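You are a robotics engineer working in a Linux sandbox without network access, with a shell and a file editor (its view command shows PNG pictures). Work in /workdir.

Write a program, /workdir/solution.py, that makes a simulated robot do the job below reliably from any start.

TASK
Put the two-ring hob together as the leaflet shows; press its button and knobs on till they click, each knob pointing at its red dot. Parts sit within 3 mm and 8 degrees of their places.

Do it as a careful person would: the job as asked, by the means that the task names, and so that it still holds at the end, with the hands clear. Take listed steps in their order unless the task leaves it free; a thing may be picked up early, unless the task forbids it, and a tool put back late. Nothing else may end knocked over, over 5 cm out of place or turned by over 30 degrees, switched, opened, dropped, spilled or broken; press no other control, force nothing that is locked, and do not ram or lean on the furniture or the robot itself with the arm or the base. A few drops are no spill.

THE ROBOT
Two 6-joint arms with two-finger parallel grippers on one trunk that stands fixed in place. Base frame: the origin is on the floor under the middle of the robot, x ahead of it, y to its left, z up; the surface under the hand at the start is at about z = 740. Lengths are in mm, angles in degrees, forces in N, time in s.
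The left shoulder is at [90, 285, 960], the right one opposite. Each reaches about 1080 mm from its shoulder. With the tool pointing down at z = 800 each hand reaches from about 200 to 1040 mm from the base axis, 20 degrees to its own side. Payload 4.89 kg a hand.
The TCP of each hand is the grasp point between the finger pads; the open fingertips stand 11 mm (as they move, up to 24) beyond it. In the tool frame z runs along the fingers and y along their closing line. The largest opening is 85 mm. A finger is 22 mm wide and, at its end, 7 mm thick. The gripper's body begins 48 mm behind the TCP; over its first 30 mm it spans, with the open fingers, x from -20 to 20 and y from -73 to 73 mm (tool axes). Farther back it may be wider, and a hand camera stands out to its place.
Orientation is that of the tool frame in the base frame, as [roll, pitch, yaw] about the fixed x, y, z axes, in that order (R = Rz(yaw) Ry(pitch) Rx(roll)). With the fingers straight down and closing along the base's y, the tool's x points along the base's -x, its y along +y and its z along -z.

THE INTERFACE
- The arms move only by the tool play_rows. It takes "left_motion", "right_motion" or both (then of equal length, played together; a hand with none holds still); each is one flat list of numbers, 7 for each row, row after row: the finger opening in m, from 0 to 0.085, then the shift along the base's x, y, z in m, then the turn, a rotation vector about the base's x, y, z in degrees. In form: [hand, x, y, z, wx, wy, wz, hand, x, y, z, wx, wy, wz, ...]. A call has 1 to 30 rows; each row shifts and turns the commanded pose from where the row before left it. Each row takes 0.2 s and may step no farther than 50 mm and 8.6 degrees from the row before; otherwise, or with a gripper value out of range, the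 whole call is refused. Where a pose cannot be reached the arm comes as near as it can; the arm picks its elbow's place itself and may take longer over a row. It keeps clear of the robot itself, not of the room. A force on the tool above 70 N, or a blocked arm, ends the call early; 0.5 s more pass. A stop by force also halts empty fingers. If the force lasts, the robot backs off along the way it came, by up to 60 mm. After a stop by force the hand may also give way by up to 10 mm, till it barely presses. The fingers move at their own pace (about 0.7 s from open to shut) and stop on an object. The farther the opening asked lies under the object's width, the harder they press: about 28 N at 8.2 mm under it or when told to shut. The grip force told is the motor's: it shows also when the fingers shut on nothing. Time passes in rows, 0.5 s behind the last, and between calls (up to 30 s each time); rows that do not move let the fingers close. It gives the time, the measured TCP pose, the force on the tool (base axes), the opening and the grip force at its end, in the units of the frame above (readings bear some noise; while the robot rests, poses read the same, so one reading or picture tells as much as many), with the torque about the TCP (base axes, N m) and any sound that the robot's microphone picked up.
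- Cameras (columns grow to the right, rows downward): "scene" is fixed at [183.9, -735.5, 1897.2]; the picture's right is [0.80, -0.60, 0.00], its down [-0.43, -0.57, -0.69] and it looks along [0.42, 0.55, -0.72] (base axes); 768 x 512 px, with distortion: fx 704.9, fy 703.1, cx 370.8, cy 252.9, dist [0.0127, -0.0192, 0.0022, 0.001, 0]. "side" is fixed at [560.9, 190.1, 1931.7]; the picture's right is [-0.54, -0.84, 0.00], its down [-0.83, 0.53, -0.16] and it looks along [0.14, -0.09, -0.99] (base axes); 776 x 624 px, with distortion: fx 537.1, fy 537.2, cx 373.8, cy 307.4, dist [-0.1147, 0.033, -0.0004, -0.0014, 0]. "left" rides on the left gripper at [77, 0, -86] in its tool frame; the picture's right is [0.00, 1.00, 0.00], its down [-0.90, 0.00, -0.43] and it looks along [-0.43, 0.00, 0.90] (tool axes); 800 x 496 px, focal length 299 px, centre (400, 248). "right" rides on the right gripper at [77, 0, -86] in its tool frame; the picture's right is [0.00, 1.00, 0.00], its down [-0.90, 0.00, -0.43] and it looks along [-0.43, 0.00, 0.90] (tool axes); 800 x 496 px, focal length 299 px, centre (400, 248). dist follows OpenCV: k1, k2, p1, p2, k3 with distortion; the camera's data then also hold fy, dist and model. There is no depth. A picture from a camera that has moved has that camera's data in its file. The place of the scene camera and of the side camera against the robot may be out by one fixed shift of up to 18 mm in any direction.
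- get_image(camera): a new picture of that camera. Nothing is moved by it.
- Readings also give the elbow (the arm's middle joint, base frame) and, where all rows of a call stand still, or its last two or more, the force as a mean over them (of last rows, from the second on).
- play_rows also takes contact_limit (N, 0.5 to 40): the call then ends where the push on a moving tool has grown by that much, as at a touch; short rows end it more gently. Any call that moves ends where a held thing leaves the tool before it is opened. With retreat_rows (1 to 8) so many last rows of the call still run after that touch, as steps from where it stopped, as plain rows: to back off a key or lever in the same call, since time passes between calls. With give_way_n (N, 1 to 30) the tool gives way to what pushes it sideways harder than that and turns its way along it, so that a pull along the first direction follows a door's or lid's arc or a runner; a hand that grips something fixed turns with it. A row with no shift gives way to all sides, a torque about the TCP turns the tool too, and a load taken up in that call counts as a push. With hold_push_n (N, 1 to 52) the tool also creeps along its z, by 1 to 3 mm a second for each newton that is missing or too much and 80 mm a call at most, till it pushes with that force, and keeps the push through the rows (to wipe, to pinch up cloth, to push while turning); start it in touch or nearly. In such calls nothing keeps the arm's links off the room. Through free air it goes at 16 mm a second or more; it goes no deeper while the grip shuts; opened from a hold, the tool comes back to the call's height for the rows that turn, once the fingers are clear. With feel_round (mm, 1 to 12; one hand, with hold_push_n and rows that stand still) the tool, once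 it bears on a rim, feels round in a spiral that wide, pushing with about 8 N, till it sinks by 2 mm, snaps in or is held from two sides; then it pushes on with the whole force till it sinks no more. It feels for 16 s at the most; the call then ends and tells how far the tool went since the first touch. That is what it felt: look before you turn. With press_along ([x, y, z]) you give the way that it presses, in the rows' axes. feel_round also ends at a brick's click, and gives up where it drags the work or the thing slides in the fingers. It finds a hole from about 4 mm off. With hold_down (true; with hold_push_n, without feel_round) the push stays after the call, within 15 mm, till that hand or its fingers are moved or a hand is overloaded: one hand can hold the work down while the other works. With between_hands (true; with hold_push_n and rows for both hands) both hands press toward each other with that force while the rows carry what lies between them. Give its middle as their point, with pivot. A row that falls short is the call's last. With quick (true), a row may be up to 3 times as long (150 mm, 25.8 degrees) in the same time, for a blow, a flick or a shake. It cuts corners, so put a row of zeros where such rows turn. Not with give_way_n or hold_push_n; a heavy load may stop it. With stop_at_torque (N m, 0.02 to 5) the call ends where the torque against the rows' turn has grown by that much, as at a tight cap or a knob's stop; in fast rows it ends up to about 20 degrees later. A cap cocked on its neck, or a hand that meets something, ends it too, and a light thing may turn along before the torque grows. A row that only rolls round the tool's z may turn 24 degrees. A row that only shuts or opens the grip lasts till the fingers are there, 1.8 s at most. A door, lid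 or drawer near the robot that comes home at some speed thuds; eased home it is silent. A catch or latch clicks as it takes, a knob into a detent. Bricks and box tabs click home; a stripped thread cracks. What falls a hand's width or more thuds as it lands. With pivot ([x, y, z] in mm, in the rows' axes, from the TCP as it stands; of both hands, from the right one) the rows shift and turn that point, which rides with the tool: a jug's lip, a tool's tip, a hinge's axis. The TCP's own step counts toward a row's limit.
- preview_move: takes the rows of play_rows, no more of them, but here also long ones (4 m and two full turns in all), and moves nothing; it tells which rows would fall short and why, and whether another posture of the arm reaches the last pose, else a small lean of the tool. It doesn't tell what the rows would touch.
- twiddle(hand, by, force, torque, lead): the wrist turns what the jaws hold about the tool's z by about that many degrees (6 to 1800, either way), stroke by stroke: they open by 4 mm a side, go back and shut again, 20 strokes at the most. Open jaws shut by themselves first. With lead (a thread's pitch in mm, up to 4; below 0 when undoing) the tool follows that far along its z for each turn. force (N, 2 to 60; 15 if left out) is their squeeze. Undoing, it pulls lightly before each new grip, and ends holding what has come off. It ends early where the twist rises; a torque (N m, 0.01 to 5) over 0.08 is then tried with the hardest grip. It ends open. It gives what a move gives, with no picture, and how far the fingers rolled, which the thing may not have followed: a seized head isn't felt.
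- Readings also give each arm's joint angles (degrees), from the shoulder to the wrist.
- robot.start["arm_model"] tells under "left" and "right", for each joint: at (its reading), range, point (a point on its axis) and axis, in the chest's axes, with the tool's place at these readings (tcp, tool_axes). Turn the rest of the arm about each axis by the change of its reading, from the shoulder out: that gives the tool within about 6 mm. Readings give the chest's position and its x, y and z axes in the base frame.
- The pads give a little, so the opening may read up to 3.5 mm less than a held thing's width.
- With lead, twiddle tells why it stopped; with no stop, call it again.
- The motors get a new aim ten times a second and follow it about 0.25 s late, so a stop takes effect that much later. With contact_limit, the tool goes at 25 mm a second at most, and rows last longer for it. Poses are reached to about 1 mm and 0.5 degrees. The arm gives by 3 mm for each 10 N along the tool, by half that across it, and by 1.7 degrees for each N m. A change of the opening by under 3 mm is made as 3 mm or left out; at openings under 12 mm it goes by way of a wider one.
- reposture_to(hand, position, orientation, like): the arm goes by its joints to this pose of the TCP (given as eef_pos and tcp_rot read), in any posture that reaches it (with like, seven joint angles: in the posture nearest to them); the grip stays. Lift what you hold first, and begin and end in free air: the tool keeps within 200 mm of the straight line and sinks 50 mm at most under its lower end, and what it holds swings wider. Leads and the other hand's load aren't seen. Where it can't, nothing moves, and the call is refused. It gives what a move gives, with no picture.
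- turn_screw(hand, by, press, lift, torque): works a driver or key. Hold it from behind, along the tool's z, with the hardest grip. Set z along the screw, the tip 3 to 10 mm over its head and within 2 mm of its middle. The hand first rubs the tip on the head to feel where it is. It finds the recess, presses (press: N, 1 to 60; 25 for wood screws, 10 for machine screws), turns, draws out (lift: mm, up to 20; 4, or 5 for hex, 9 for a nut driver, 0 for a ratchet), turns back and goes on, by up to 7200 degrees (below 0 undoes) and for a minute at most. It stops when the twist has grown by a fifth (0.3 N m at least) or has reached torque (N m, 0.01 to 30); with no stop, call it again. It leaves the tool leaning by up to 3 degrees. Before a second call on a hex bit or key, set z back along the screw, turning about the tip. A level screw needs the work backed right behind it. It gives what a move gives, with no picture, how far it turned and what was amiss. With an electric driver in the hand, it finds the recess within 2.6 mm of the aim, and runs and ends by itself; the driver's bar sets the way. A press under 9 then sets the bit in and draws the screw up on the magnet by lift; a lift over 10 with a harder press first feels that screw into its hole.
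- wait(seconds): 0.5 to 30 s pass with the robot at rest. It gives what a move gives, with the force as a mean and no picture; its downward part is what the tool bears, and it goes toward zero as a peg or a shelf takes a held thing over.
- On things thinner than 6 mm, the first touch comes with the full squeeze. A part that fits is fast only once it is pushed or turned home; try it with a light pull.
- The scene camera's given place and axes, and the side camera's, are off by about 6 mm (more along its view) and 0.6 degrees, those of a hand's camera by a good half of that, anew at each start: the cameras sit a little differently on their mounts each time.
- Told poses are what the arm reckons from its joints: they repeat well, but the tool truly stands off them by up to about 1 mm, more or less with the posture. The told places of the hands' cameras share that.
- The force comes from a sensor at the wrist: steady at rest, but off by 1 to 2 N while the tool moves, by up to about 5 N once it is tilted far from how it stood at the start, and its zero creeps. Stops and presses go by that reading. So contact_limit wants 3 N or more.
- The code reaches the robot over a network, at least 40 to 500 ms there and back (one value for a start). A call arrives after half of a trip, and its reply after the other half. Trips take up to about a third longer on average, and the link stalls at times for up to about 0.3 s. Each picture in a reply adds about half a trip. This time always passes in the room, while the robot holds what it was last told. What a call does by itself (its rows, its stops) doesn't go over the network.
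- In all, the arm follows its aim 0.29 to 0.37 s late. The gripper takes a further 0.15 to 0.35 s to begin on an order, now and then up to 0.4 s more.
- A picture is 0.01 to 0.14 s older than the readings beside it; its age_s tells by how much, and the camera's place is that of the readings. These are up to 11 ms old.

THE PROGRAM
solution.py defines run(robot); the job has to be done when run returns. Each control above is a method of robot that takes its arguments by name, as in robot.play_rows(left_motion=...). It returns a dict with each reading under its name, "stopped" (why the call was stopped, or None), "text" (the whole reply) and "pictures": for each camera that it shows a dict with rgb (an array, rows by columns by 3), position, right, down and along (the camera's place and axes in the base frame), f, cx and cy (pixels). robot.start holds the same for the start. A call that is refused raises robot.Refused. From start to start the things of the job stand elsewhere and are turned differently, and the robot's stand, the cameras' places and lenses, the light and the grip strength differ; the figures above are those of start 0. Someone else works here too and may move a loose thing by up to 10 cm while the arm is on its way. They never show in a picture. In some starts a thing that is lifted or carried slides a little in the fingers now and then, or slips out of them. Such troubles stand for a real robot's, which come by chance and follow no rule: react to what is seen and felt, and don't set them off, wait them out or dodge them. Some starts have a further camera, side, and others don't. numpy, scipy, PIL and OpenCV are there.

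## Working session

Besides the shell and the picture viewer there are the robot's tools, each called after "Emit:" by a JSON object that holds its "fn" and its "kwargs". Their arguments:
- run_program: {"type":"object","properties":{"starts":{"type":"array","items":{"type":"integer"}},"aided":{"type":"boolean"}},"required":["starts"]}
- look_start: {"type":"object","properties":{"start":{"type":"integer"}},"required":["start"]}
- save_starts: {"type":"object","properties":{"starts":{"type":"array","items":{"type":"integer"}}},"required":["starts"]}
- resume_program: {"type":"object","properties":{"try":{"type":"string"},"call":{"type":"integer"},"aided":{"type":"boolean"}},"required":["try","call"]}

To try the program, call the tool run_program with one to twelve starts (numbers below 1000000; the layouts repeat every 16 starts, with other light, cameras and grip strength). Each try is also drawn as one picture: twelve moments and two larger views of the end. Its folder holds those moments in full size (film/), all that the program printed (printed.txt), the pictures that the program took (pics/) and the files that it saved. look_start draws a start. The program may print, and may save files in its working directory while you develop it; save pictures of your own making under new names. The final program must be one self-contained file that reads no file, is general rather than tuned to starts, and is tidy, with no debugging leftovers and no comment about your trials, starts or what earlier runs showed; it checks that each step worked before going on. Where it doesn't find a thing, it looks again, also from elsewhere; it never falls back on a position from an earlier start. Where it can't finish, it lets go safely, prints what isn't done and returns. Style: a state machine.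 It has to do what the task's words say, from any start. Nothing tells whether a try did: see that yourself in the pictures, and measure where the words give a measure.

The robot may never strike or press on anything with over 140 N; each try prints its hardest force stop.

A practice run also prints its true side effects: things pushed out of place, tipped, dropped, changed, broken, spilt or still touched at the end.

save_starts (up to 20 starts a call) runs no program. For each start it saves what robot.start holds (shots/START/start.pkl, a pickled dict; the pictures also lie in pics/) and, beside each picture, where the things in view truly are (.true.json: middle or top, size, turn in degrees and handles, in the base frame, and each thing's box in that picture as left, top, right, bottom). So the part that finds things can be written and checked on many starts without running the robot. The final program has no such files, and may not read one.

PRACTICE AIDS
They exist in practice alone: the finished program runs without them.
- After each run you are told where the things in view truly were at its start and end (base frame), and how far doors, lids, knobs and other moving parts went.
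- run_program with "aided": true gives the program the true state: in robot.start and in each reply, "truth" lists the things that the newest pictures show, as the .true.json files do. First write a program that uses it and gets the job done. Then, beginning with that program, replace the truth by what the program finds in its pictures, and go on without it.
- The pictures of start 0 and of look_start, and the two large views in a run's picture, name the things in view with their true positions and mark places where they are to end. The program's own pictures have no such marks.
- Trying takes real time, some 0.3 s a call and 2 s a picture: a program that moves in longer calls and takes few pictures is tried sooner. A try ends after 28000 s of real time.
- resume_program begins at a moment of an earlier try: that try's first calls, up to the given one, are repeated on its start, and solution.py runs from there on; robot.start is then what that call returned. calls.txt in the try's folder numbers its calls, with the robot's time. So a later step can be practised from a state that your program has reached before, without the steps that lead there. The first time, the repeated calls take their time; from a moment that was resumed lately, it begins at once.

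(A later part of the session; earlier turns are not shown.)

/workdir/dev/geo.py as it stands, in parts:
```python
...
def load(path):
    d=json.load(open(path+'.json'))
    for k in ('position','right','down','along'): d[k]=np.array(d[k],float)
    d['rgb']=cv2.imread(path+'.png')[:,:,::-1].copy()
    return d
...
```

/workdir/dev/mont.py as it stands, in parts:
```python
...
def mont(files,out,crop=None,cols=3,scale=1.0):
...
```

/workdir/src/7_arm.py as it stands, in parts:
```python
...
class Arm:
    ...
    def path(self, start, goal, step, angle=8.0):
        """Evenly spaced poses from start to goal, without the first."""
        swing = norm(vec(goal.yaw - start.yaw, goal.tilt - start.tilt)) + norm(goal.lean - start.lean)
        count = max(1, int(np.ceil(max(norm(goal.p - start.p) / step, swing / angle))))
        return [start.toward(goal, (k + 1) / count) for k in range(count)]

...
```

```bash
cd /workdir && cat src/1_geometry.py src/2_hob.py src/3_gripper.py src/4_view.py
```

```text
"""Assembles the two-ring hob as its leaflet shows.

Lengths are in mm, angles in degrees, forces in N. Everything is found with the
hand cameras, which are first calibrated on the holes in the hob's plate.
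"""
import itertools
from dataclasses import dataclass, field, replace

import cv2
import numpy as np
from scipy.optimize import least_squares
from scipy.spatial.transform import Rotation

UP = np.array([0.0, 0.0, 1.0])


# ---------------------------------------------------------------- geometry

def vec(*values):
    return np.array(values, float)


def norm(v):
    return np.linalg.norm(v, axis=-1)


def unit(v):
    return v / np.maximum(norm(v), 1e-9)[..., None]


def wrap(angle, period=360):
    return (angle + period / 2) % period - period / 2


def bearing(v):
    return np.degrees(np.arctan2(v[..., 1], v[..., 0]))


def heading(angle):
    a = np.radians(angle)
    return np.stack([np.cos(a), np.sin(a), 0 * a], -1)


def turn(rotation_vector):
    return cv2.Rodrigues(np.radians(np.asarray(rotation_vector, float)))[0]


def turn_vector(matrix):
    return Rotation.from_matrix(matrix).as_rotvec(degrees=True)


def circle(radius, z=0.0, count=24):
    return radius * heading(np.arange(count) * 360 / count) + z * UP


@dataclass
class Frame:
    """A rigid placement: origin p and axes R."""
    p: np.ndarray
    R: np.ndarray = field(default_factory=lambda: np.eye(3))

    def __call__(self, points):
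        return np.asarray(points, float) @ self.R.T + self.p

    def local(self, points):
        return (np.asarray(points, float) - self.p) @ self.R

    def __matmul__(self, other):
        return Frame(self(other.p), self.R @ other.R)

    def inverse(self):
        return Frame(-self.p @ self.R, self.R.T)

    def shifted(self, shift):
        return Frame(self.p + shift, self.R)

    @property
    def yaw(self):
        return float(bearing(self.R[:, 0]))

    @property
    def lean(self):
        """The rotation vector that takes the vertical to this frame's z."""
        return unit(np.cross(UP, self.R[:, 2])) * self.tilt

    @property
    def tilt(self):
        return float(np.degrees(np.arccos(np.clip(self.R[2, 2], -1, 1))))


def level(p, yaw=0.0):
    return Frame(np.asarray(p, float), turn(yaw * UP))


@dataclass
class Pose:
    """A tool pose. yaw is the bearing of the camera's side, counted on through
    whole turns; tilt swings the fingers that way; lean is a small extra turn."""
    p: np.ndarray
    yaw: float
    tilt: float = 0.0
    lean: np.ndarray = field(default_factory=lambda: np.zeros(3))

    @property
    def frame(self):
        down = np.diag([1.0, -1.0, -1.0])
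        return Frame(self.p, turn(self.lean) @ turn(self.yaw * UP) @ turn([0, -self.tilt, 0]) @ down)

    def shifted(self, shift):
        return replace(self, p=self.p + shift)

    def at_height(self, z):
        return self.shifted((z - self.p[2]) * UP)

    def toward(self, other, share):
        ends = zip((self.p, self.yaw, self.tilt, self.lean), (other.p, other.yaw, other.tilt, other.lean))
        return Pose(*(a + (b - a) * share for a, b in ends))


# ---------------------------------------------------------------- the hob and its parts
# Hob frame: origin on the plate midway between the burner posts, x to the back, y to the left.

TABLE_ABOUT = 740.0
PLATE_HEIGHT = 70.0
POST_Y = 96.0
STEM_X, STEM_Y = -104.0, 72.0
LEG_RADIUS = 66.0
HOLES = np.array([vec(0, s * POST_Y, 0) + LEG_RADIUS * heading(a) for s in (1, -1) for a in (45, 135, 225, 315)])
DOTS = np.array([[-78.0, STEM_Y, 0.2], [-78.0, -STEM_Y, 0.2]])
MARKS = np.vstack([HOLES, DOTS])
MARK_RADII = [4.65] * len(HOLES) + [2.55] * len(DOTS)


# ---------------------------------------------------------------- the gripper's shape

FULL_OPENING = 85.0
PAD_HALF_WIDTH = 11.0
CAMERA_IN_TOOL = vec(77, 0, -86)


def tip_reach(opening):
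    """How far the fingertips stand beyond the TCP."""
    return float(np.interp(opening, [8, 20, 34, 46, 58, 70, 85], [24.4, 24.3, 23.4, 21.7, 19.4, 16.4, 10.9]))


def gripper_pieces(opening):
    """Convex pieces of the gripper, each as (outline in the tool's y and z, half its thickness in x)."""
    y, z = opening / 2, tip_reach(opening)
    crank = (np.interp(opening, [0, 85], [61, 68]), np.interp(opening, [0, 85], [-62, -88]))
    finger = [([(y, z), (y + 7, z), (y + 7, z - 38), (y, z - 38)], PAD_HALF_WIDTH),
              ([(y + 7, z - 12), (y + 14, z - 34), (y + 2, z - 40)], 8.0),
              ([(y + 14, z - 34), (y + 32, z - 49), crank, (30, -84), (y + 2, z - 42)], 14.0),
              ([(y + 1, z - 42), (y + 14, z - 46), (22, -80), (6, -76)], 20.0)]
    mirrored = [([(-a, b) for a, b in outline], half) for outline, half in finger]
    return finger + mirrored + [([(-40, -63), (40, -63), (42, -140), (-42, -140)], 34.0)]


# ---------------------------------------------------------------- pictures

def camera_frame(told, mount):
    """The camera's true frame, from the told one and the error of its mount."""
    return told @ Frame(mount[:3], turn(mount[3:]))


def pinhole(camera, lens, points):
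    q = camera.local(points)
    return lens[1:] + lens[0] * q[..., :2] / np.maximum(q[..., 2:], 1.0)


def sample(image, uv, outside=0):
    """Bilinear samples of an image at an array of pixel positions."""
    flat = np.clip(uv, -9, 9999).astype(np.float32).reshape(-1, uv.shape[-2], 2)
    values = cv2.remap(image, flat, None, cv2.INTER_LINEAR, borderValue=outside)
    return values.reshape(uv.shape[:-1] + image.shape[2:])


class View:
    """One picture of a hand camera, with the gripper masked out."""

    def __init__(self, picture, mount, opening):
        axes = np.array([picture[k] for k in ("right", "down", "along")], float).T
        self.told = Frame(np.array(picture["position"], float), Rotation.from_matrix(axes).as_matrix())
        self.camera = camera_frame(self.told, mount)
        self.lens = vec(picture["f"], picture["cx"], picture["cy"])
        self.rgb = cv2.GaussianBlur(np.asarray(picture["rgb"], np.float32), (0, 0), 0.7)
        self.tone = 40 * np.log(self.rgb + 25)
        self.free = np.zeros(self.rgb.shape[:2], np.float32)
        self.free[3:-3, 3:-3] = 1
        self._mask_gripper(opening)

    def _mask_gripper(self, opening):
        pitch = np.radians(25.45)
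        axes = np.array([[0, 1, 0], [-np.cos(pitch), 0, -np.sin(pitch)], [-np.sin(pitch), 0, np.cos(pitch)]]).T
        tool = self.told @ Frame(CAMERA_IN_TOOL, axes).inverse()
        for outline, half in gripper_pieces(opening):
            self.mask(tool([(x, y, z) for y, z in outline for x in (-half, half)]))

    def mask(self, points, margin=4):
        """Hides the convex body with these corners."""
        hull = cv2.convexHull(np.clip(self.project(points), -5000, 5000).astype(np.int32))
        cv2.fillConvexPoly(self.free, hull, 0)
        cv2.polylines(self.free, [hull], True, 0, 2 * margin)

    def project(self, points):
        return pinhole(self.camera, self.lens, points)

    def sees(self, points):
        return sample(self.free, self.project(points)) > 0.99

    def colours(self, points):
        """The colours at those of the points that are in sight."""
        return sample(self.rgb, self.project(points))[self.sees(points)]

    def pixel_size(self, point):
        return norm(point - self.camera.p) / self.lens[0]


@dataclass
class Edges:
    """Points on a thing's edges in its own frame, with the edges' directions. Where
    polarity is 1 the picture is brighter to the right of that direction, seen from above."""
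    points: np.ndarray
    tangents: np.ndarray
    polarity: np.ndarray

    def __add__(self, other):
        return Edges(np.vstack([self.points, other.points]), np.vstack([self.tangents, other.tangents]),
                     np.r_[self.polarity, other.polarity])

    def __getitem__(self, keep):
        return Edges(self.points[keep], self.tangents[keep], self.polarity[keep])

    def __len__(self):
        return len(self.points)

    def in_picture(self, view, frame):
        """Their pixel positions and the normals there."""
        uv = view.project(frame(self.points))
        along = unit(view.project(frame(self.points + 0.1 * self.tangents)) - uv)
        return uv, np.stack([-along[:, 1], along[:, 0]], -1)


def round_edge(radius, z, count=40, polarity=0):
    points = circle(radius, z, count)
    return Edges(points, unit(np.cross(UP, points)), np.full(count, polarity))


def straight_edge(start, end, count, polarity=0):
    points = np.linspace(start, end, count)
    return Edges(points, np.tile(unit(points[-1] - points[0]), (count, 1)), np.full(count, polarity))


def trace(view, uv, normals, polarity, reach):
    """For each point: how far along its normal the picture's edge lies, and whether there is one."""
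    steps = np.arange(-reach - 1.0, reach + 1.01, 0.5)
    profile = sample(view.rgb, uv[:, None] + steps[:, None] * normals[:, None])
    slope = profile[:, 2:] - profile[:, :-2]
    strength = norm(slope)
    strength[polarity[:, None] * slope.sum(-1) < 0] = 0
    before, middle, after = strength[:, :-2], strength[:, 1:-1], strength[:, 2:]
    places = steps[2:-2]
    merit = np.where((middle >= before) & (middle > after), middle, 0) / (1 + (places / reach) ** 2)
    rows, best = np.arange(len(uv)), merit.argmax(1)
    a, b, c = before[rows, best], middle[rows, best], after[rows, best]
    offset = places[best] + 0.25 * np.clip((a - c) / np.minimum(a - 2 * b + c, -1e-6), -1, 1)
    return offset, (merit[rows, best] > 0) & (b > 2.5 + 0.01 * profile.mean((1, 2)))


def fit_edges(views, outline, start, freedom, reaches=(3, 2, 1.5)):
    """Moves a frame till the edges given by outline(view, frame) lie on those of the pictures.

    freedom holds how far each of x, y, z and the three turns may plausibly be off.
    Returns the frame and the share of the edge points in sight that agree with it.
    """
    freedom = np.asarray(freedom, float)
    change, frame, share = np.zeros(6), start, 0.0
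    for reach in reaches:
        slopes, misses, in_sight = [], [], 0
        for view in views:
            edges = outline(view, frame)
            edges = edges[view.sees(frame(edges.points))]
            in_sight += len(edges)
            if len(edges) < 6:
                continue
            uv, normals = edges.in_picture(view, frame)
            offset, found = trace(view, uv, normals, edges.polarity, reach)
            points = frame(edges.points)
            shifts = np.stack([((view.project(points + 0.1 * e) - uv) * normals).sum(1) * 10 for e in np.eye(3)], 1)
            slope = np.hstack([shifts, np.radians(np.cross(points - frame.p, shifts))])
            slopes.append(slope[found])
            misses.append(offset[found] + slope[found] @ change)
        if sum(map(len, misses)) < 6:
            return start, 0.0
        slope, miss = np.vstack(slopes) * freedom, np.concatenate(misses)
        for scale in (reach, reach / 2, 0.5, 0.5):
            weight = 1 / (1 + ((miss - np.vstack(slopes) @ change) / scale) ** 2) ** 2
            change = freedom * np.linalg.solve((slope.T * weight) @ slope + np.eye(6), (slope.T * weight) @ miss)
        frame = Frame(start.p + change[:3], turn(change[3:]) @ start.R)
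        share = np.sum(abs(miss - np.vstack(slopes) @ change) < 0.8) / in_sight
    return frame, float(share)


def grid(reach, step):
    """Level offsets on a square grid, as an array of rows and columns."""
    ticks = np.arange(-np.ceil(reach / step), np.ceil(reach / step) + 1) * step
    x, y = np.meshgrid(ticks, ticks, indexing="ij")
    return np.stack([x, y, 0 * x], -1)


def peaks(score, least, spacing, most):
    """Row and column of the highest local maxima."""
    top = (score >= cv2.dilate(score, np.ones((spacing, spacing), np.uint8))) & (score > least)
    places = np.argwhere(top)
    return [tuple(k) for k in places[np.argsort(-score[top])[:most]]]


# ---------------------------------------------------------------- finding the hob

def find_hob(view, plate_z):
    """The hob's frame, from the pattern of dark holes in its plate; None if it isn't in view."""
    step = 1.5
    ahead = view.camera.p + view.camera.R[:, 2] * (plate_z - view.camera.p[2]) / view.camera.R[2, 2]
    places = ahead + grid(480, step)
    tone = sample(view.tone[..., 1], view.project(places))
    tone[~view.sees(places)] = 0
    rim = cv2.circle(np.zeros((15, 15), np.uint8), (7, 7), 7, 1)
    darkness = cv2.erode(tone, rim) - cv2.blur(tone, (3, 3))
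    darkness[tone == 0] = 0
    spots = np.array([complex(*places[k][:2]) for k in peaks(darkness, 10, 9, 60)])
    model = HOLES[:, 0] + 1j * HOLES[:, 1]
    best, matches = None, 5.0
    for a, b in itertools.permutations(spots, 2):
        for m, n in itertools.combinations(model, 2):
            factor = (b - a) / (n - m)
            if abs(abs(factor) - 1) < 0.06 and factor.real > 0.5:
                gaps = abs((a + (model - m) * factor)[:, None] - spots).min(1)
                count = np.sum(np.maximum(0, 1 - (gaps / 5) ** 2))
                if count > matches:
                    best, matches = (a - m * factor, factor), count
    if best is None:
        return None
    origin = view.camera.p + (vec(best[0].real, best[0].imag, plate_z) - view.camera.p) / abs(best[1])
    return level(origin, np.degrees(np.angle(best[1])))


def find_marks(view, hob, reach):
    """Pixel positions of the holes and red dots that are wholly in sight, by their numbers."""
    found = {}
    for k, (mark, radius) in enumerate(zip(hob(MARKS), MARK_RADII)):
        pixel = view.pixel_size(mark)
        if radius < 2.5 * pixel or not view.sees(mark + circle(radius + 2)).all():
            continue
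        places = (mark + grid(reach, 0.7)).reshape(-1, 1, 3)
        inner, outer = (sample(view.tone[..., 1], view.project(places + circle(r, 0, 12)))
                        for r in (0.6 * radius, radius + 2 * pixel))
        contrast = np.percentile(outer, 20, axis=1) - inner.mean(1)
        if contrast.max() < 10:
            continue
        rim = round_edge(radius, 0, 20, 1)
        frame, share = fit_edges([view], lambda *_: rim, Frame(places[contrast.argmax(), 0]), [9, 9, 0, 0, 0, 0])
        if share >= 0.9:
            found[k] = view.project(frame.p)
    return found


def fit_hob(views, sightings, hob, mount, hob_freedom, mount_freedom):
    """The hob's frame and the camera's mount error that explain the sighted marks best.

    Returns them with the median miss in pixels. Each view may be a little off by itself.
    """
    scale = np.r_[hob_freedom, mount_freedom, np.full(3 * len(views), 0.25)]

    def unpack(x):
        x = x * scale
        return level(hob.p + x[:3], hob.yaw + x[3]), mount + x[4:10], x[10:].reshape(-1, 3)

    def misses(x):
        frame, error, offsets = unpack(x)
        return np.concatenate([
            (pinhole(camera_frame(view.told, error), view.lens, frame(MARKS[list(seen)]) + offset)
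             - list(seen.values())).ravel() for view, seen, offset in zip(views, sightings, offsets)])

    def residuals(x):
        miss = misses(x) / 0.25
        return np.r_[miss / (1 + (miss / 3) ** 2) ** 0.25, x]

    best = least_squares(residuals, np.zeros(len(scale))).x
    return unpack(best)[:2] + (float(np.median(abs(misses(best)))),)
```

```bash
cd /workdir && cat src/7_arm.py dev/collect.py && cat tools_summary.py && cat dev/geo.py dev/mont.py
```

```text
# ---------------------------------------------------------------- the arms

class Trouble(Exception):
    """A step didn't work; the message says why."""


class Arm:
    """One arm: its reach, its motions and its camera."""

    def __init__(self, robot, side):
        self.robot, self.side = robot, side
        self.sign = 1 if side == "left" else -1
        model = robot.start["arm_model"][side]
        points, axes = np.array(model["point"]) + robot.start["chest position"], np.array(model["axis"])
        across = self.sign * axes[1]
        links = np.diff(points[[1, 3, 4]], axis=0)
        self.base = points[0]
        self.length = norm(links - np.outer(links @ across, across)).sum()
        self.offset = (points[0] - points[5]) @ across
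        self.wrist_link = (points[6] - points[5]) @ axes[5] * np.sign((points[6] - points[5]) @ axes[5])
        self.hand_length = points[5][2] - model["tcp"][2] - robot.start["chest position"][2]
        self.roll_limit = model["range"][6][1] - 4
        self.mount = np.zeros(6)
        self.hob = None
        self.note(robot.start)
        self.opening = FULL_OPENING
        yaw = self.tool.yaw
        self.pose = Pose(self.tool.p, wrap(yaw + self.sign * 180) - self.sign * 180)

    def note(self, reply):
        self.reply = reply
        angles = Rotation.from_euler("xyz", reply[self.side + "_tcp_rot"], degrees=True)
        self.tool = Frame(vec(*reply[self.side + "_eef_pos"]), angles.as_matrix())
        self.width = reply[self.side + "_gripper_width"]
        self.force = vec(*reply[self.side + "_contact_force"])
        return reply

    def posture(self, pose):
        """The wrist's two centres, the reach to spare and the roll of the last joint at a pose."""
        x, _, z = pose.frame.R.T
        centre = pose.p - self.hand_length * z
        span = max(norm((centre - self.base)[:2]), self.offset + 1)
        swing = bearing(centre - self.base) + self.sign * np.degrees(np.arcsin(self.offset / span))
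        across = heading(swing + 90)
        link = unit(np.cross(z, across))
        inner = centre - self.wrist_link * link + self.sign * self.offset * across
        rough = self.sign * (pose.yaw - swing) + 180
        exact = self.sign * np.degrees(np.arctan2(np.cross(link, x) @ z, -link @ x))
        return centre, inner, self.length - norm(inner - self.base), rough + wrap(exact - rough)

    def reaches(self, pose, spare=6.0):
        _, _, left_over, roll = self.posture(pose)
        return left_over >= spare and abs(roll) <= self.roll_limit

    def outward(self, point, offset=15.0):
        """The yaw that turns the camera's side away from the shoulder, short by an offset."""
        return float(bearing(point - self.base)) - self.sign * offset

    def path(self, start, goal, step, angle=8.0):
        """Evenly spaced poses from start to goal, without the first."""
        swing = norm(vec(goal.yaw - start.yaw, goal.tilt - start.tilt)) + norm(goal.lean - start.lean)
        count = max(1, int(np.ceil(max(norm(goal.p - start.p) / step, swing / angle))))
        return [start.toward(goal, (k + 1) / count) for k in range(count)]

    def play(self, rows, **options):
        motion = [float(v) for row in rows for v in (self.opening / 1000, *(row[:3] / 1000), *row[3:])]
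        return self.note(self.robot.play_rows(**{self.side + "_motion": motion}, **options))

    def move(self, goal, step=40.0, touch=None):
        """Goes straight to a pose; with touch, only till that force. Returns whether it touched."""
        start = replace(self.pose, p=self.tool.p)
        poses = self.path(start, goal, step, min(7.5, step / 4 + 1))
        slack = turn_vector(self.tool.R @ start.frame.R.T)
        frames = [self.tool] + [Frame(q.p, turn(slack * max(0, 1 - (k + 1) / min(len(poses), 8))) @ q.frame.R)
                                for k, q in enumerate(poses)]
        rows = [np.r_[b.p - a.p, turn_vector(b.R @ a.R.T)] for a, b in zip(frames, frames[1:])]
        options = {"contact_limit": touch} if touch else {}
        for first in range(0, len(rows), 30):
            stopped = self.play(rows[first:first + 30], **options)["stopped"]
            if stopped:
                gaps = [norm(q.p - self.tool.p) + 2 * norm(turn_vector(q.frame.R @ self.tool.R.T))
                        for q in [start] + poses]
                self.pose = replace(([start] + poses)[int(np.argmin(gaps))], p=self.tool.p)
                if touch and "as much as was asked" in stopped:
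                    return True
                raise Trouble(f"the {self.side} arm {stopped}")
        self.pose = goal
        return False

    def settle(self, goal, within=0.35):
        """Goes to a pose and corrects what the joints fall short by."""
        for _ in range(4):
            self.move(goal, 12)
            if norm((self.tool.p - goal.p)[:2]) < within:
                break

    def grip(self, opening):
        self.opening = min(opening, FULL_OPENING)
        self.play([np.zeros(6)])

    def look(self):
        reply = self.robot.get_image(camera=self.side)
        return View(reply["pictures"][self.side], self.mount, self.width)

    def viewpoint(self, target, yaw, tilt, height):
        """A pose within reach whose camera, at that height over the target, has it in the free part of its picture."""
        axes = Pose(np.zeros(3), yaw, tilt).frame
        sight = axes(vec(-0.25, 0, 0.97))
        pose = Pose(target + sight * height / sight[2] - axes(CAMERA_IN_TOOL), yaw, tilt)
        while self.posture(pose)[2] < 12:
            pose = pose.shifted(-8 * heading(bearing(pose.p - self.base)))
        return pose


def run(robot):
    import pickle,time
    np.set_printoptions(precision=2,suppress=True,linewidth=200)
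    L,R=Arm(robot,'left'),Arm(robot,'right');data={}
    park=lambda A:Pose(vec(480,A.sign*520,1060),-A.sign*180)
    R.move(park(R))
    L.move(Pose(vec(690,60,1110),-180,-12))
    hob=find_hob(L.look(),810)
    print('hob',hob.p,hob.yaw)
    for A in (L,R):
        s=A.sign
        spot=hob(vec(-95,s*145,0))
        A.opening=20
        A.move(Pose(spot+120*UP,-s*180));A.move(Pose(spot+50*UP,-s*180));t=A.move(Pose(spot,-s*180),5,4)
        z=A.tool.p[2]-tip_reach(20);print(A.side,'touch',t,z,A.force)
        A.opening=85
        A.move(Pose(spot+120*UP,-s*180))
        h=level(np.r_[hob.p[:2],z],hob.yaw);views=[];seen=[]
        c=h(vec(-10,s*50,0))
        for off,tilt,ht in ((200,-15,200),(150,0,190),(95,12,190),(15,12,200),(15,32,190)):
            q=A.viewpoint(c,A.outward(c,off),tilt,ht);A.move(q);v=A.look();m=find_marks(v,h,9)
            print('  roll',A.posture(q)[2:],A.reply[A.side+'_joint angles'][6],len(m),A.tool.p-q.p)
            if len(m)>=2: views.append(v);seen.append(m)
        t0=time.time()
        A.hob,A.mount,miss=fit_hob(views,seen,h,A.mount,[20,20,.3,5],[3,3,3,.35,.35,.35])
        print(A.side,'hob',A.hob.p,round(A.hob.yaw,2),'mount',A.mount,'miss',round(miss,2),round(time.time()-t0,1))
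        data[A.side]=(A.hob.p,A.hob.yaw,A.mount)
        for x,y in ((-200,100),(-190,380),(-20,370),(130,350)):
            c=A.hob(vec(x,s*y,-70));q=A.viewpoint(c,A.outward(c,15),18,330)
            A.move(q);A.look()
        A.move(Pose(vec(600,s*400,1060),-s*30))
        if A is L: A.move(park(A))
    pickle.dump(data,open('cal.pkl','wb'))
import json,glob,pickle,sys
for s in range(16):
    T={}
    for f in glob.glob(f'shots/{s}/pics/*.true.json'):
        for t in json.load(open(f))['things']:
            T[(t['name'],tuple(t['centre']))]=t
    d=pickle.load(open(f'shots/{s}/start.pkl','rb'))
    print('START',s,d['left_eef_pos'],d['right_eef_pos'],d['chest position'],list(d['pictures']))
    for k in sorted(T):
        t=T[k]
        print('   ',t['name'],t['centre'],t['size'],t['yaw'],t['tilt'],t['foot_top_z'],[ (a,b) for a,b in t.items() if a not in('name','centre','size','yaw','tilt','foot_top_z','box')])
import numpy as np, cv2, json, pickle
def load(path):
    d=json.load(open(path+'.json'))
    for k in ('position','right','down','along'): d[k]=np.array(d[k],float)
    d['rgb']=cv2.imread(path+'.png')[:,:,::-1].copy()
    return d
def K(p): return np.array([[p['f'],0,p['cx']],[0,p.get('fy',p['f']),p['cy']],[0,0,1.]])
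def Rc(p):
    M=np.array([p['right'],p['down'],p['along']],float)
    u,s,vt=np.linalg.svd(M); return u@vt
def proj(p,X):
    X=np.asarray(X,float).reshape(-1,3)
    c=(X-p['position'])@Rc(p).T
    d=np.array(p.get('dist',np.zeros(5)),float)
    return cv2.projectPoints(c,np.zeros(3),np.zeros(3),K(p),d)[0].reshape(-1,2)
def ray(p,uv):
    uv=np.asarray(uv,float).reshape(-1,1,2)
    d=np.array(p.get('dist',np.zeros(5)),float)
    n=cv2.undistortPoints(uv,K(p),d).reshape(-1,2)
    r=np.c_[n,np.ones(len(n))]@Rc(p)
    return r/np.linalg.norm(r,axis=1,keepdims=True)
def onz(p,uv,z):
    r=ray(p,uv); t=(z-p['position'][2])/r[:,2]
    return p['position']+r*t[:,None]
def tri(obs):
    A=np.zeros((3,3));b=np.zeros(3)
    for p,uv in obs:
        r=ray(p,uv)[0]; M=np.eye(3)-np.outer(r,r); A+=M; b+=M@p['position']
    return np.linalg.solve(A,b)
def ortho(p,cx,cy,z,half,res):
    # picture up = +x, picture right = -y
    hx,hy=(half,half) if np.isscalar(half) else half
    xs=cx+hx-np.arange(int(2*hx/res))*res; ys=cy+hy-np.arange(int(2*hy/res))*res
    Y,X=np.meshgrid(ys,xs)
    uv=proj(p,np.c_[X.ravel(),Y.ravel(),np.full(X.size,z)]).astype(np.float32)
    return cv2.remap(p['rgb'],uv[:,0].reshape(X.shape),uv[:,1].reshape(X.shape),cv2.INTER_CUBIC)
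def save(n,im): cv2.imwrite(n,np.ascontiguousarray(im[:,:,::-1]) if im.ndim==3 else im)
import sys,glob,cv2,numpy as np
def mont(files,out,crop=None,cols=3,scale=1.0):
    ims=[]
    for f in files:
        im=cv2.imread(f)
        if crop: im=im[crop[1]:crop[3],crop[0]:crop[2]]
        im=cv2.resize(im,None,fx=scale,fy=scale,interpolation=cv2.INTER_CUBIC if scale>1 else cv2.INTER_AREA)
        cv2.putText(im,f.split('/')[-1][:-4],(3,14),0,.5,(0,255,0),1)
        ims.append(im)
    while len(ims)%cols: ims.append(0*ims[0])
    cv2.imwrite(out,np.vstack([np.hstack(ims[i:i+cols]) for i in range(0,len(ims),cols)]))
```

View /workdir/start0/pics/000_scene.png

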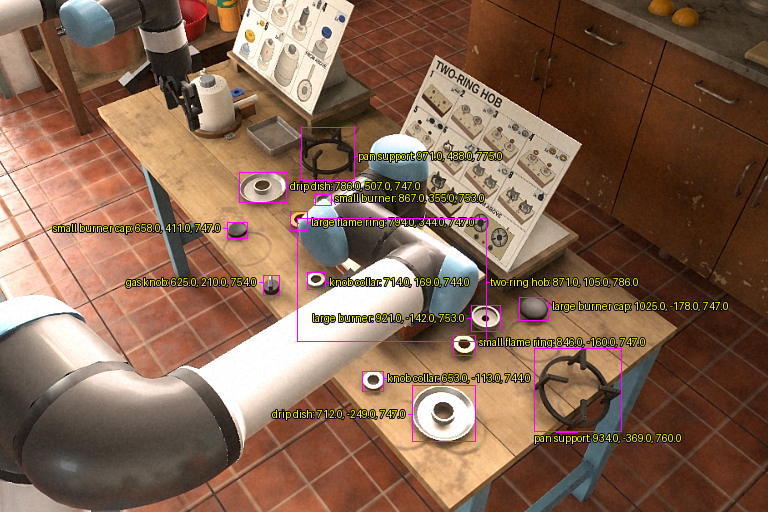

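```bash
cd /workdir && ls runs/008_start16/pics runs/004_start6/pics runs/005_start6/pics | grep -v json | tr '\n' ' '; python3 tools_summary.py | head -60; python3 - <<'E'
import sys; sys.path.insert(0,'dev')
from mont import mont
import glob
for r in ['runs/008_start16']:
    f=sorted(glob.glob(r+'/pics/*_left.png'))[-4:]+sorted(glob.glob(r+'/pics/*_right.png'))[-4:]
    mont(f,'v/a.png',None,2,1.0)
E
```

```text
runs/004_start6/pics: 000_left.png 000_right.png 000_scene.png 000_side.png 006_left.png 009_left.png 011_left.png 014_left.png 016_left.png 019_left.png 021_left.png 024_left.png 026_left.png 029_left.png 031_left.png 034_left.png 036_left.png 039_left.png 041_left.png 044_left.png 046_left.png 049_left.png 051_left.png 054_left.png 056_left.png 059_left.png 061_left.png  runs/005_start6/pics: 000_left.png 000_right.png 000_scene.png 000_side.png 007_left.png 012_left.png 017_left.png 022_left.png 027_left.png 032_left.png 037_left.png 058_left.png 069_right.png 071_right.png 085_left.png 095_right.png 097_right.png 111_left.png 120_right.png 123_right.png 136_left.png 145_right.png 147_right.png 160_left.png 169_right.png 171_right.png 184_left.png 193_right.png 195_right.png 207_left.png 216_right.png 218_right.png  runs/008_start16/pics: 000_left.png 000_right.png 000_scene.png 000_side.png 003_left.png 011_left.png 014_left.png 016_left.png 019_left.png 021_left.png 023_left.png 026_left.png 029_left.png 031_left.png 043_right.png 046_right.png 048_right.png 051_right.png 053_right.png 055_right.png 058_right.png 061_right.png 063_right.png START 0 [590.4, 400.7, 1107.1] [650.7, -177.8, 1042.7] [-0.1, -0.2, 959.9] ['scene', 'right', 'left', 'side']
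    drip dish [712.0, -249.0, 747.0] [116.0, 116.0, 15.0] -98.0 0 [740.0, 755.0] []
    drip dish [786.0, 507.0, 747.0] [116.0, 116.0, 15.0] -73.0 0 [740.0, 755.0] []
    gas knob [625.0, 210.0, 754.0] [34.0, 34.0, 28.0] -30.0 0 [740.0, 768.0] []
    gas knob [685.0, 95.0, 754.0] [34.0, 34.0, 28.0] 83.0 0 [740.0, 768.0] []
    igniter button [709.0, -22.0, 748.0] [20.0, 20.0, 16.0] 89.0 0 [740.0, 756.0] []
    knob collar [653.0, -113.0, 744.0] [40.0, 38.0, 9.0] -92.0 0 [740.0, 749.0] []
    knob collar [714.0, 169.0, 744.0] [40.0, 38.0, 9.0] -64.0 0 [740.0, 749.0] []
    large burner [921.0, -142.0, 753.0] [58.0, 55.0, 27.0] -91.0 0 [740.0, 767.0] []
    large burner cap [1025.0, -178.0, 747.0] [58.0, 58.0, 14.0] -155.0 0 [740.0, 754.0] []
    large flame ring [794.0, 344.0, 747.0] [56.0, 53.0, 14.0] -176.0 0 [740.0, 754.0] []
    pan support [934.0, -369.0, 760.0] [138.0, 138.0, 70.0] 89.0 17 [706.0, 814.0] []
    pan support [971.0, 488.0, 775.0] [138.0, 138.0, 70.0] -108.0 0 [740.0, 810.0] []
    small burner [867.0, 355.0, 753.0] [46.0, 44.0, 27.0] -75.0 0 [740.0, 767.0] []
    small burner cap [658.0, 411.0, 747.0] [46.0, 46.0, 14.0] -4.0 0 [740.0, 753.0] []
    small flame ring [846.0, -160.0, 747.0] [44.0, 42.0, 14.0] -70.0 0 [740.0, 754.0] []
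    two-ring hob [871.0, 105.0, 786.0] [380.0, 233.0, 92.0] -90.0 0 [740.0, 832.0] []
START 1 [536.0, 290.0, 1067.4] [696.1, -293.9, 1041.3] [0.0, 0.1, 959.9] ['scene', 'right', 'left', 'side']
    drip dish [751.0, -415.0, 747.0] [116.0, 116.0, 15.0] 110.0 0 [740.0, 755.0] []
    drip dish [778.0, 448.0, 747.0] [116.0, 116.0, 15.0] -116.0 0 [740.0, 755.0] []
    gas knob [698.0, -58.0, 754.0] [34.0, 34.0, 28.0] 115.0 0 [740.0, 768.0] []
    gas knob [713.0, 58.0, 754.0] [34.0, 34.0, 28.0] 130.0 0 [740.0, 768.0] []
    igniter button [774.0, 64.0, 748.0] [20.0, 20.0, 16.0] -75.0 0 [740.0, 756.0] []
    knob collar [751.0, -139.0, 744.0] [40.0, 38.0, 9.0] 12.0 0 [740.0, 749.0] []
    knob collar [753.0, 299.0, 744.0] [40.0, 38.0, 9.0] -73.0 0 [740.0, 749.0] []
    large burner [1069.0, -294.0, 753.0] [58.0, 55.0, 27.0] 81.0 0 [740.0, 767.0] []
    large burner cap [734.0, -291.0, 747.0] [58.0, 58.0, 14.0] -79.0 0 [740.0, 754.0] []
    large flame ring [871.0, 248.0, 747.0] [56.0, 53.0, 14.0] -89.0 0 [740.0, 754.0] []
    pan support [931.0, -373.0, 775.0] [138.0, 138.0, 70.0] -93.0 0 [740.0, 810.0] []
    pan support [973.0, 390.0, 775.0] [138.0, 138.0, 70.0] 38.0 0 [740.0, 810.0] []
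    small burner [947.0, 250.0, 753.0] [46.0, 44.0, 27.0] -99.0 0 [740.0, 767.0] []
    small burner cap [753.0, 190.0, 747.0] [46.0, 46.0, 14.0] 42.0 0 [740.0, 754.0] []
    small flame ring [900.0, -251.0, 747.0] [44.0, 42.0, 14.0] 47.0 0 [740.0, 754.0] []
START 2 [518.9, 212.7, 1018.3] [523.4, -200.5, 1020.2] [0.2, 0.0, 960.2] ['scene', 'right', 'left', 'side']
    drip dish [715.0, 261.0, 747.0] [116.0, 116.0, 15.0] 79.0 0 [740.0, 755.0] []
    drip dish [721.0, -483.0, 747.0] [116.0, 116.0, 15.0] -145.0 0 [740.0, 755.0] []
    gas knob [630.0, -20.0, 754.0] [34.0, 34.0, 28.0] -29.0 0 [740.0, 768.0] []
    gas knob [701.0, -226.0, 754.0] [34.0, 34.0, 28.0] -4.0 0 [740.0, 768.0] []
    igniter button [713.0, -96.0, 748.0] [20.0, 20.0, 16.0] 60.0 0 [740.0, 756.0] []
    knob collar [667.0, -326.0, 744.0] [40.0, 38.0, 9.0] 53.0 0 [740.0, 749.0] []
    knob collar [706.0, 66.0, 744.0] [40.0, 38.0, 9.0] -33.0 0 [740.0, 749.0] []
    large burner [943.0, -290.0, 753.0] [58.0, 55.0, 27.0] -147.0 0 [740.0, 767.0] []
    large burner cap [782.0, -320.0, 747.0] [58.0, 58.0, 14.0] -159.0 0 [740.0, 754.0] []
    large flame ring [885.0, 222.0, 747.0] [56.0, 53.0, 14.0] 147.0 0 [740.0, 754.0] []
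    pan support [889.0, -448.0, 775.0] [138.0, 138.0, 70.0] -92.0 0 [740.0, 810.0] []
    pan support [964.0, 356.0, 775.0] [138.0, 138.0, 70.0] -92.0 0 [740.0, 810.0] []
    small burner [1008.0, 235.0, 753.0] [46.0, 44.0, 27.0] 106.0 0 [740.0, 767.0] []
    small burner cap [728.0, 389.0, 747.0] [46.0, 46.0, 14.0] -162.0 0 [740.0, 754.0] []
    small flame ring [707.0, -160.0, 747.0] [44.0, 42.0, 14.0] -172.0 0 [740.0, 754.0] []
    two-ring hob [871.0, -45.0, 786.0] [380.0, 233.0, 92.0] -90.0 0 [740.0, 832.0] []
START 3 [502.5, 248.6, 1092.5] [567.3, -211.0, 1103.8] [-0.0, -0.0, 960.0] ['scene', 'right', 'left', 'side']
    drip dish [737.0, 498.0, 747.0] [116.0, 116.0, 15.0] 122.0 0 [740.0, 755.0] []
    drip dish [751.0, -406.0, 747.0] [116.0, 116.0, 15.0] -86.0 0 [740.0, 755.0] []
    gas knob [624.0, -98.0, 754.0] [34.0, 34.0, 28.0] 158.0 0 [740.0, 768.0] []
    gas knob [697.0, 5.0, 754.0] [34.0, 34.0, 28.0] -72.0 0 [740.0, 768.0] []
    igniter button [639.0, 17.0, 748.0] [20.0, 20.0, 16.0] 57.0 0 [740.0, 756.0] []
    knob collar [640.0, -417.0, 744.0] [40.0, 38.0, 9.0] 115.0 0 [740.0, 749.0] []
    knob collar [694.0, -112.0, 744.0] [40.0, 38.0, 9.0] 59.0 0 [740.0, 749.0] []
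    large burner [956.0, -274.0, 753.0] [58.0, 55.0, 27.0] 77.0 0 [740.0, 767.0] []
    large burner cap [704.0, -253.0, 747.0] [58.0, 58.0, 14.0] 114.0 0 [740.0, 754.0] []Traceback (most recent call last):
  File "/workdir/tools_summary.py", line 11, in <module>
    print('   ',t['name'],t['centre'],t['size'],t['yaw'],t['tilt'],t['foot_top_z'],[ (a,b) for a,b in t.items() if a not in('name','centre','size','yaw','tilt','foot_top_z','box')])
    ~~~~~^^^^^^^^^^^^^^^^^^^^^^^^^^^^^^^^^^^^^^^^^^^^^^^^^^^^^^^^^^^^^^^^^^^^^^^^^^^^^^^^^^^^^^^^^^^^^^^^^^^^^^^^^^^^^^^^^^^^^^^^^^^^^^^^^^^^^^^^^^^^^^^^^^^^^^^^^^^^^^^^^^^^^^^^^^^^
BrokenPipeError: [Errno 32] Broken pipe
```

View /workdir/v/a.png

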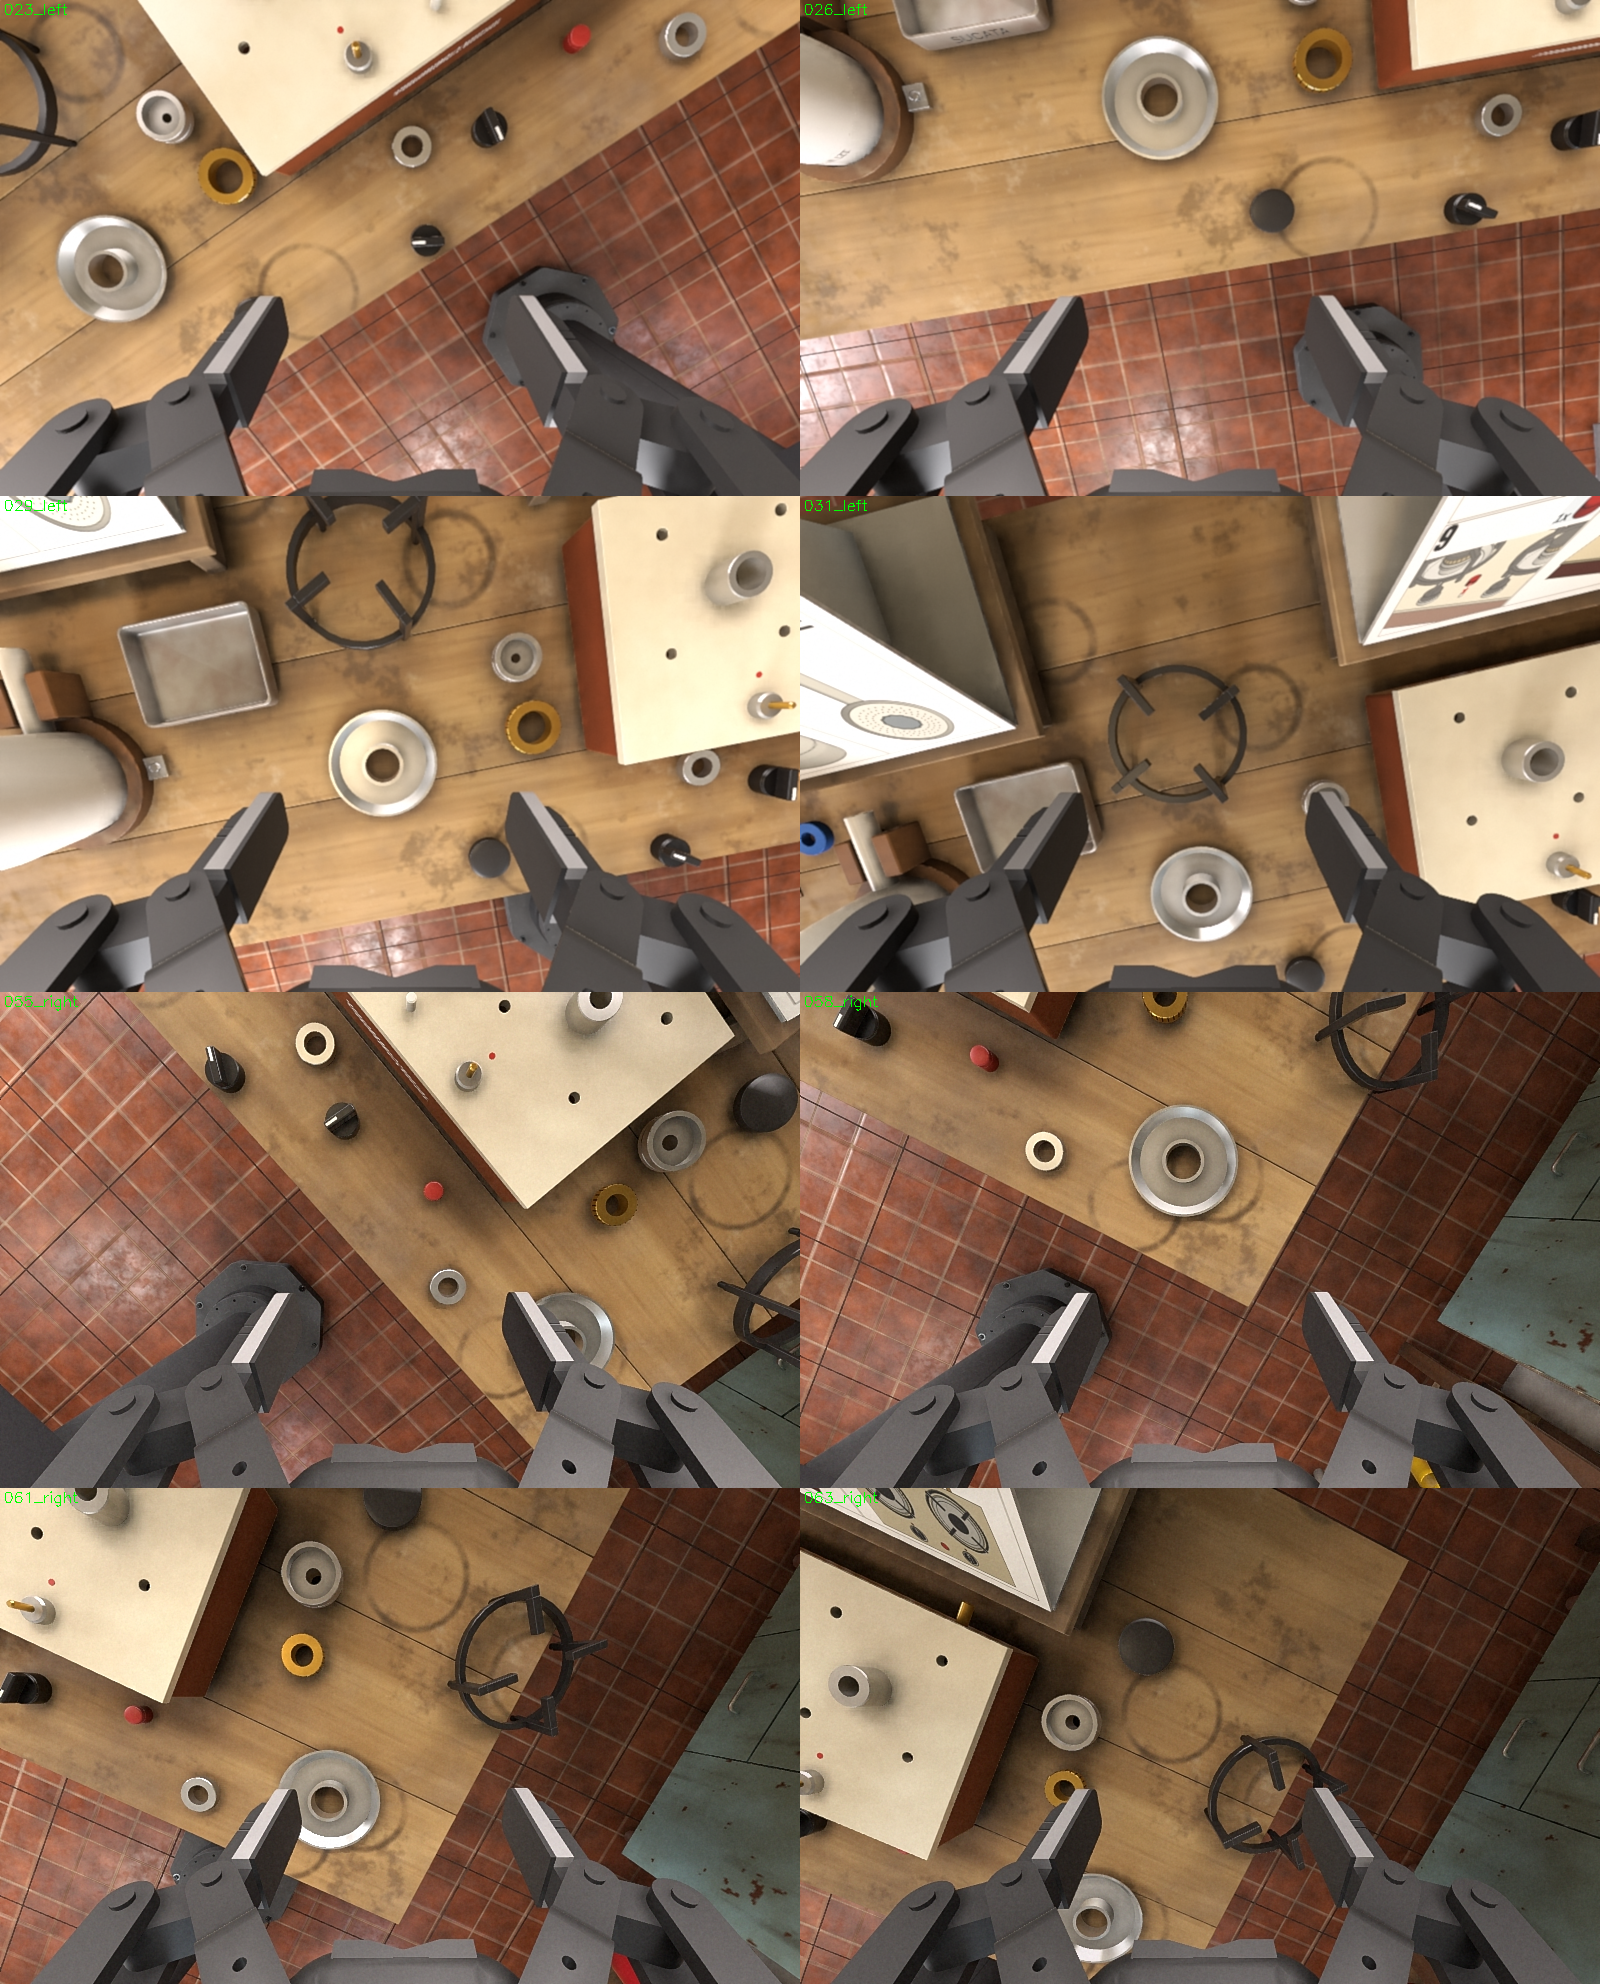

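```bash
cd /workdir && ls -la v | head -50; cat dev/leaf.py; python3 - <<'E'
import json,glob,pickle
names=['drip dish','large burner','small burner','large flame ring','small flame ring','large burner cap','small burner cap','pan support','knob collar','gas knob','igniter button']
H={1:(921,5),12:(871,5)}
for s in range(16):
    T={}
    for f in glob.glob(f'shots/{s}/pics/*.true.json'):
        for t in json.load(open(f))['things']:
            T[(t['name'],tuple(t['centre']))]=t
    h=[t['centre'] for t in T.values() if t['name']=='two-ring hob']
    h=h[0][:2] if h else H.get(s,(0,0))
    o=(h[0]+16.5,h[1]) if h[0] else (0,0)
    print(s,'hob',o,' | '.join(n.replace('large ','L').replace('small ','s').replace('burner cap','cap').replace('flame ring','ring').replace('drip ','').replace('pan support','sup').replace('knob collar','col').replace('gas ','').replace('igniter ','')+' '+' '.join('%d,%d'%(t['centre'][0]-o[0],t['centre'][1]-o[1]) for t in T.values() if t['name']==n) for n in names), [ (t['name'],t['tilt']) for t in T.values() if t['tilt']])
E
```

```text
total 22368
drwxr-xr-x  2 agent agent    4096 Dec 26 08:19 .
drwxr-xr-x 10 agent agent    4096 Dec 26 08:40 ..
-rw-r--r--  1 agent agent 4693917 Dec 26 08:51 a.png
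-rw-r--r--  1 agent agent 1402839 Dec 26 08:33 b.png
-rw-r--r--  1 agent agent 2036454 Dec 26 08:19 c.png
-rw-r--r--  1 agent agent 1852486 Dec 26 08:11 leaf.png
-rw-r--r--  1 agent agent 3171443 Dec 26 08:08 side0.png
-rw-r--r--  1 agent agent 3174315 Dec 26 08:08 side1.png
-rw-r--r--  1 agent agent 3276002 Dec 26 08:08 side2.png
-rw-r--r--  1 agent agent 3276555 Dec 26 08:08 side3.png
from geo import *
import sys
up=np.array([.468,0,.884])
def rect(p,y0,y1,h0,h1,res):
    ys=np.arange(y0,y1,-res);hs=np.arange(h1,h0,-res)
    Y,H=np.meshgrid(ys,hs)
    X=np.array([1022,0,794])+H.reshape(-1,1)*up+np.c_[0*Y.ravel(),Y.ravel(),0*Y.ravel()]
    uv=proj(p,X).astype(np.float32)
    return cv2.remap(p['rgb'],uv[:,0].reshape(Y.shape),uv[:,1].reshape(Y.shape),cv2.INTER_CUBIC)
if __name__=='__main__':
    d='../runs/002_start0/pics/'
    a=[rect(load(d+n+'_left'),330,-120,-10,320,0.6) for n in ('008','013','017','022')]
    save('../v/leaf.png',np.vstack([np.hstack(a[:2]),np.hstack(a[2:])]))
0 hob (887.5, 105.0) dish -101,402 -175,-354 | Lburner 33,-247 | sburner -20,250 | Lring -93,239 | sring -41,-265 | Lcap 137,-283 | scap -229,306 | sup 83,383 46,-474 | col -173,64 -234,-218 | knob -262,105 -202,-10 | button -178,-127 [('pan support', 17)]
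1 hob (937.5, 5) dish -159,443 -186,-420 | Lburner 131,-299 | sburner 9,245 | Lring -66,243 | sring -37,-256 | Lcap -203,-296 | scap -184,185 | sup 35,385 -6,-378 | col -184,294 -186,-144 | knob -224,53 -239,-63 | button -163,59 []
2 hob (887.5, -45.0) dish -172,306 -166,-438 | Lburner 55,-245 | sburner 120,280 | Lring -2,267 | sring -180,-115 | Lcap -105,-275 | scap -159,434 | sup 76,401 1,-403 | col -181,111 -220,-281 | knob -257,25 -186,-181 | button -174,-51 []
3 hob (0, 0) dish 737,498 751,-406 | Lburner 956,-274 | sburner 864,256 | Lring 759,301 | sring 812,-274 | Lcap 704,-253 | scap 673,189 | sup 1023,347 1006,-423 | col 694,-112 640,-417 | knob 697,5 624,-98 | button 639,17 []
4 hob (888.5, -45.0) dish -219,349 -204,-415 | Lburner -38,-247 | sburner 190,378 | Lring 23,252 | sring -50,-429 | Lcap -194,-301 | scap -244,64 | sup -40,391 161,-327 | col -193,160 -223,-209 | knob -176,60 -210,-115 | button -222,-35 []
5 hob (788.5, -45.0) dish -171,315 -191,-397 | Lburner 52,-239 | sburner 73,237 | Lring 123,364 | sring -49,-240 | Lcap -215,-279 | scap -245,-21 | sup -5,364 -7,-379 | col -144,459 -190,-210 | knob -177,16 -188,-91 | button -219,132 []
6 hob (737.5, 55.0) dish -133,431 -145,-408 | Lburner 136,-321 | sburner 117,260 | Lring -78,300 | sring 25,-271 | Lcap -193,-289 | scap -182,170 | sup 67,397 10,-392 | col -259,87 -187,-190 | knob -172,58 -214,-101 | button -221,-17 []
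7 hob (787.5, -45.0) dish -184,469 -160,-403 | Lburner -15,-270 | sburner -115,350 | Lring -208,214 | sring -198,-145 | Lcap -112,-267 | scap -73,448 | sup 98,336 44,-397 | col -83,230 80,-282 | knob -173,64 -237,-76 | button -181,-27 []
8 hob (837.5, -95.0) dish -200,422 -87,-381 | Lburner 77,-254 | sburner 79,268 | Lring -259,244 | sring -241,-128 | Lcap -163,-245 | scap -7,290 | sup 160,399 103,-405 | col -116,253 -222,-345 | knob -227,145 -200,-47 | button -173,141 []
9 hob (838.5, -45.0) dish -145,439 -200,-395 | Lburner 47,-256 | sburner -220,282 | Lring -43,273 | sring -188,-72 | Lcap -105,-242 | scap -144,296 | sup 114,394 20,-401 | col -255,143 -212,-191 | knob -225,13 -260,-122 | button -168,-134 []
10 hob (887.5, -95.0) dish -191,331 -203,-398 | Lburner 133,-261 | sburner 81,246 | Lring -1,253 | sring 9,-266 | Lcap -135,-266 | scap -186,202 | sup -8,406 98,-406 | col -218,115 -210,-99 | knob -268,52 -236,-23 | button -186,2 []
11 hob (738.5, -95.0) dish -141,464 -126,-426 | Lburner 56,-266 | sburner -68,275 | Lring 35,250 | sring -82,-299 | Lcap -223,-270 | scap -220,138 | sup 106,392 42,-398 | col -199,53 -180,-108 | knob -263,-7 -241,-89 | button -182,-32 []
12 hob (887.5, 5) dish -143,407 -190,-405 | Lburner -11,-265 | sburner 125,254 | Lring 32,254 | sring 138,-252 | Lcap -141,-259 | scap -74,234 | sup 51,401 6,-405 | col -232,203 -169,-94 | knob -181,89 -236,-153 | button -217,-42 []
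13 hob (737.5, 5.0) dish -206,433 -171,-375 | Lburner -9,-272 | sburner 2,238 | Lring 114,296 | sring 136,-268 | Lcap -234,-194 | scap -206,242 | sup -11,375 21,-425 | col -97,257 -113,-259 | knob -189,132 -175,-15 | button -235,55 []
14 hob (787.5, 5.0) dish -120,486 -172,-375 | Lburner 127,-307 | sburner -238,264 | Lring -122,256 | sring -21,-248 | Lcap -206,-202 | scap -1,295 | sup 144,362 -7,-389 | col -151,331 -193,-72 | knob -230,168 -203,2 | button -178,68 []
15 hob (0, 0) dish 637,447 732,-390 | Lburner 892,-306 | sburner 797,198 | Lring 658,285 | sring 756,-284 | Lcap 629,-276 | scap 619,184 | sup 851,352 932,-441 | col 645,-72 757,-502 | knob 621,98 609,-139 | button 587,-20 []
```

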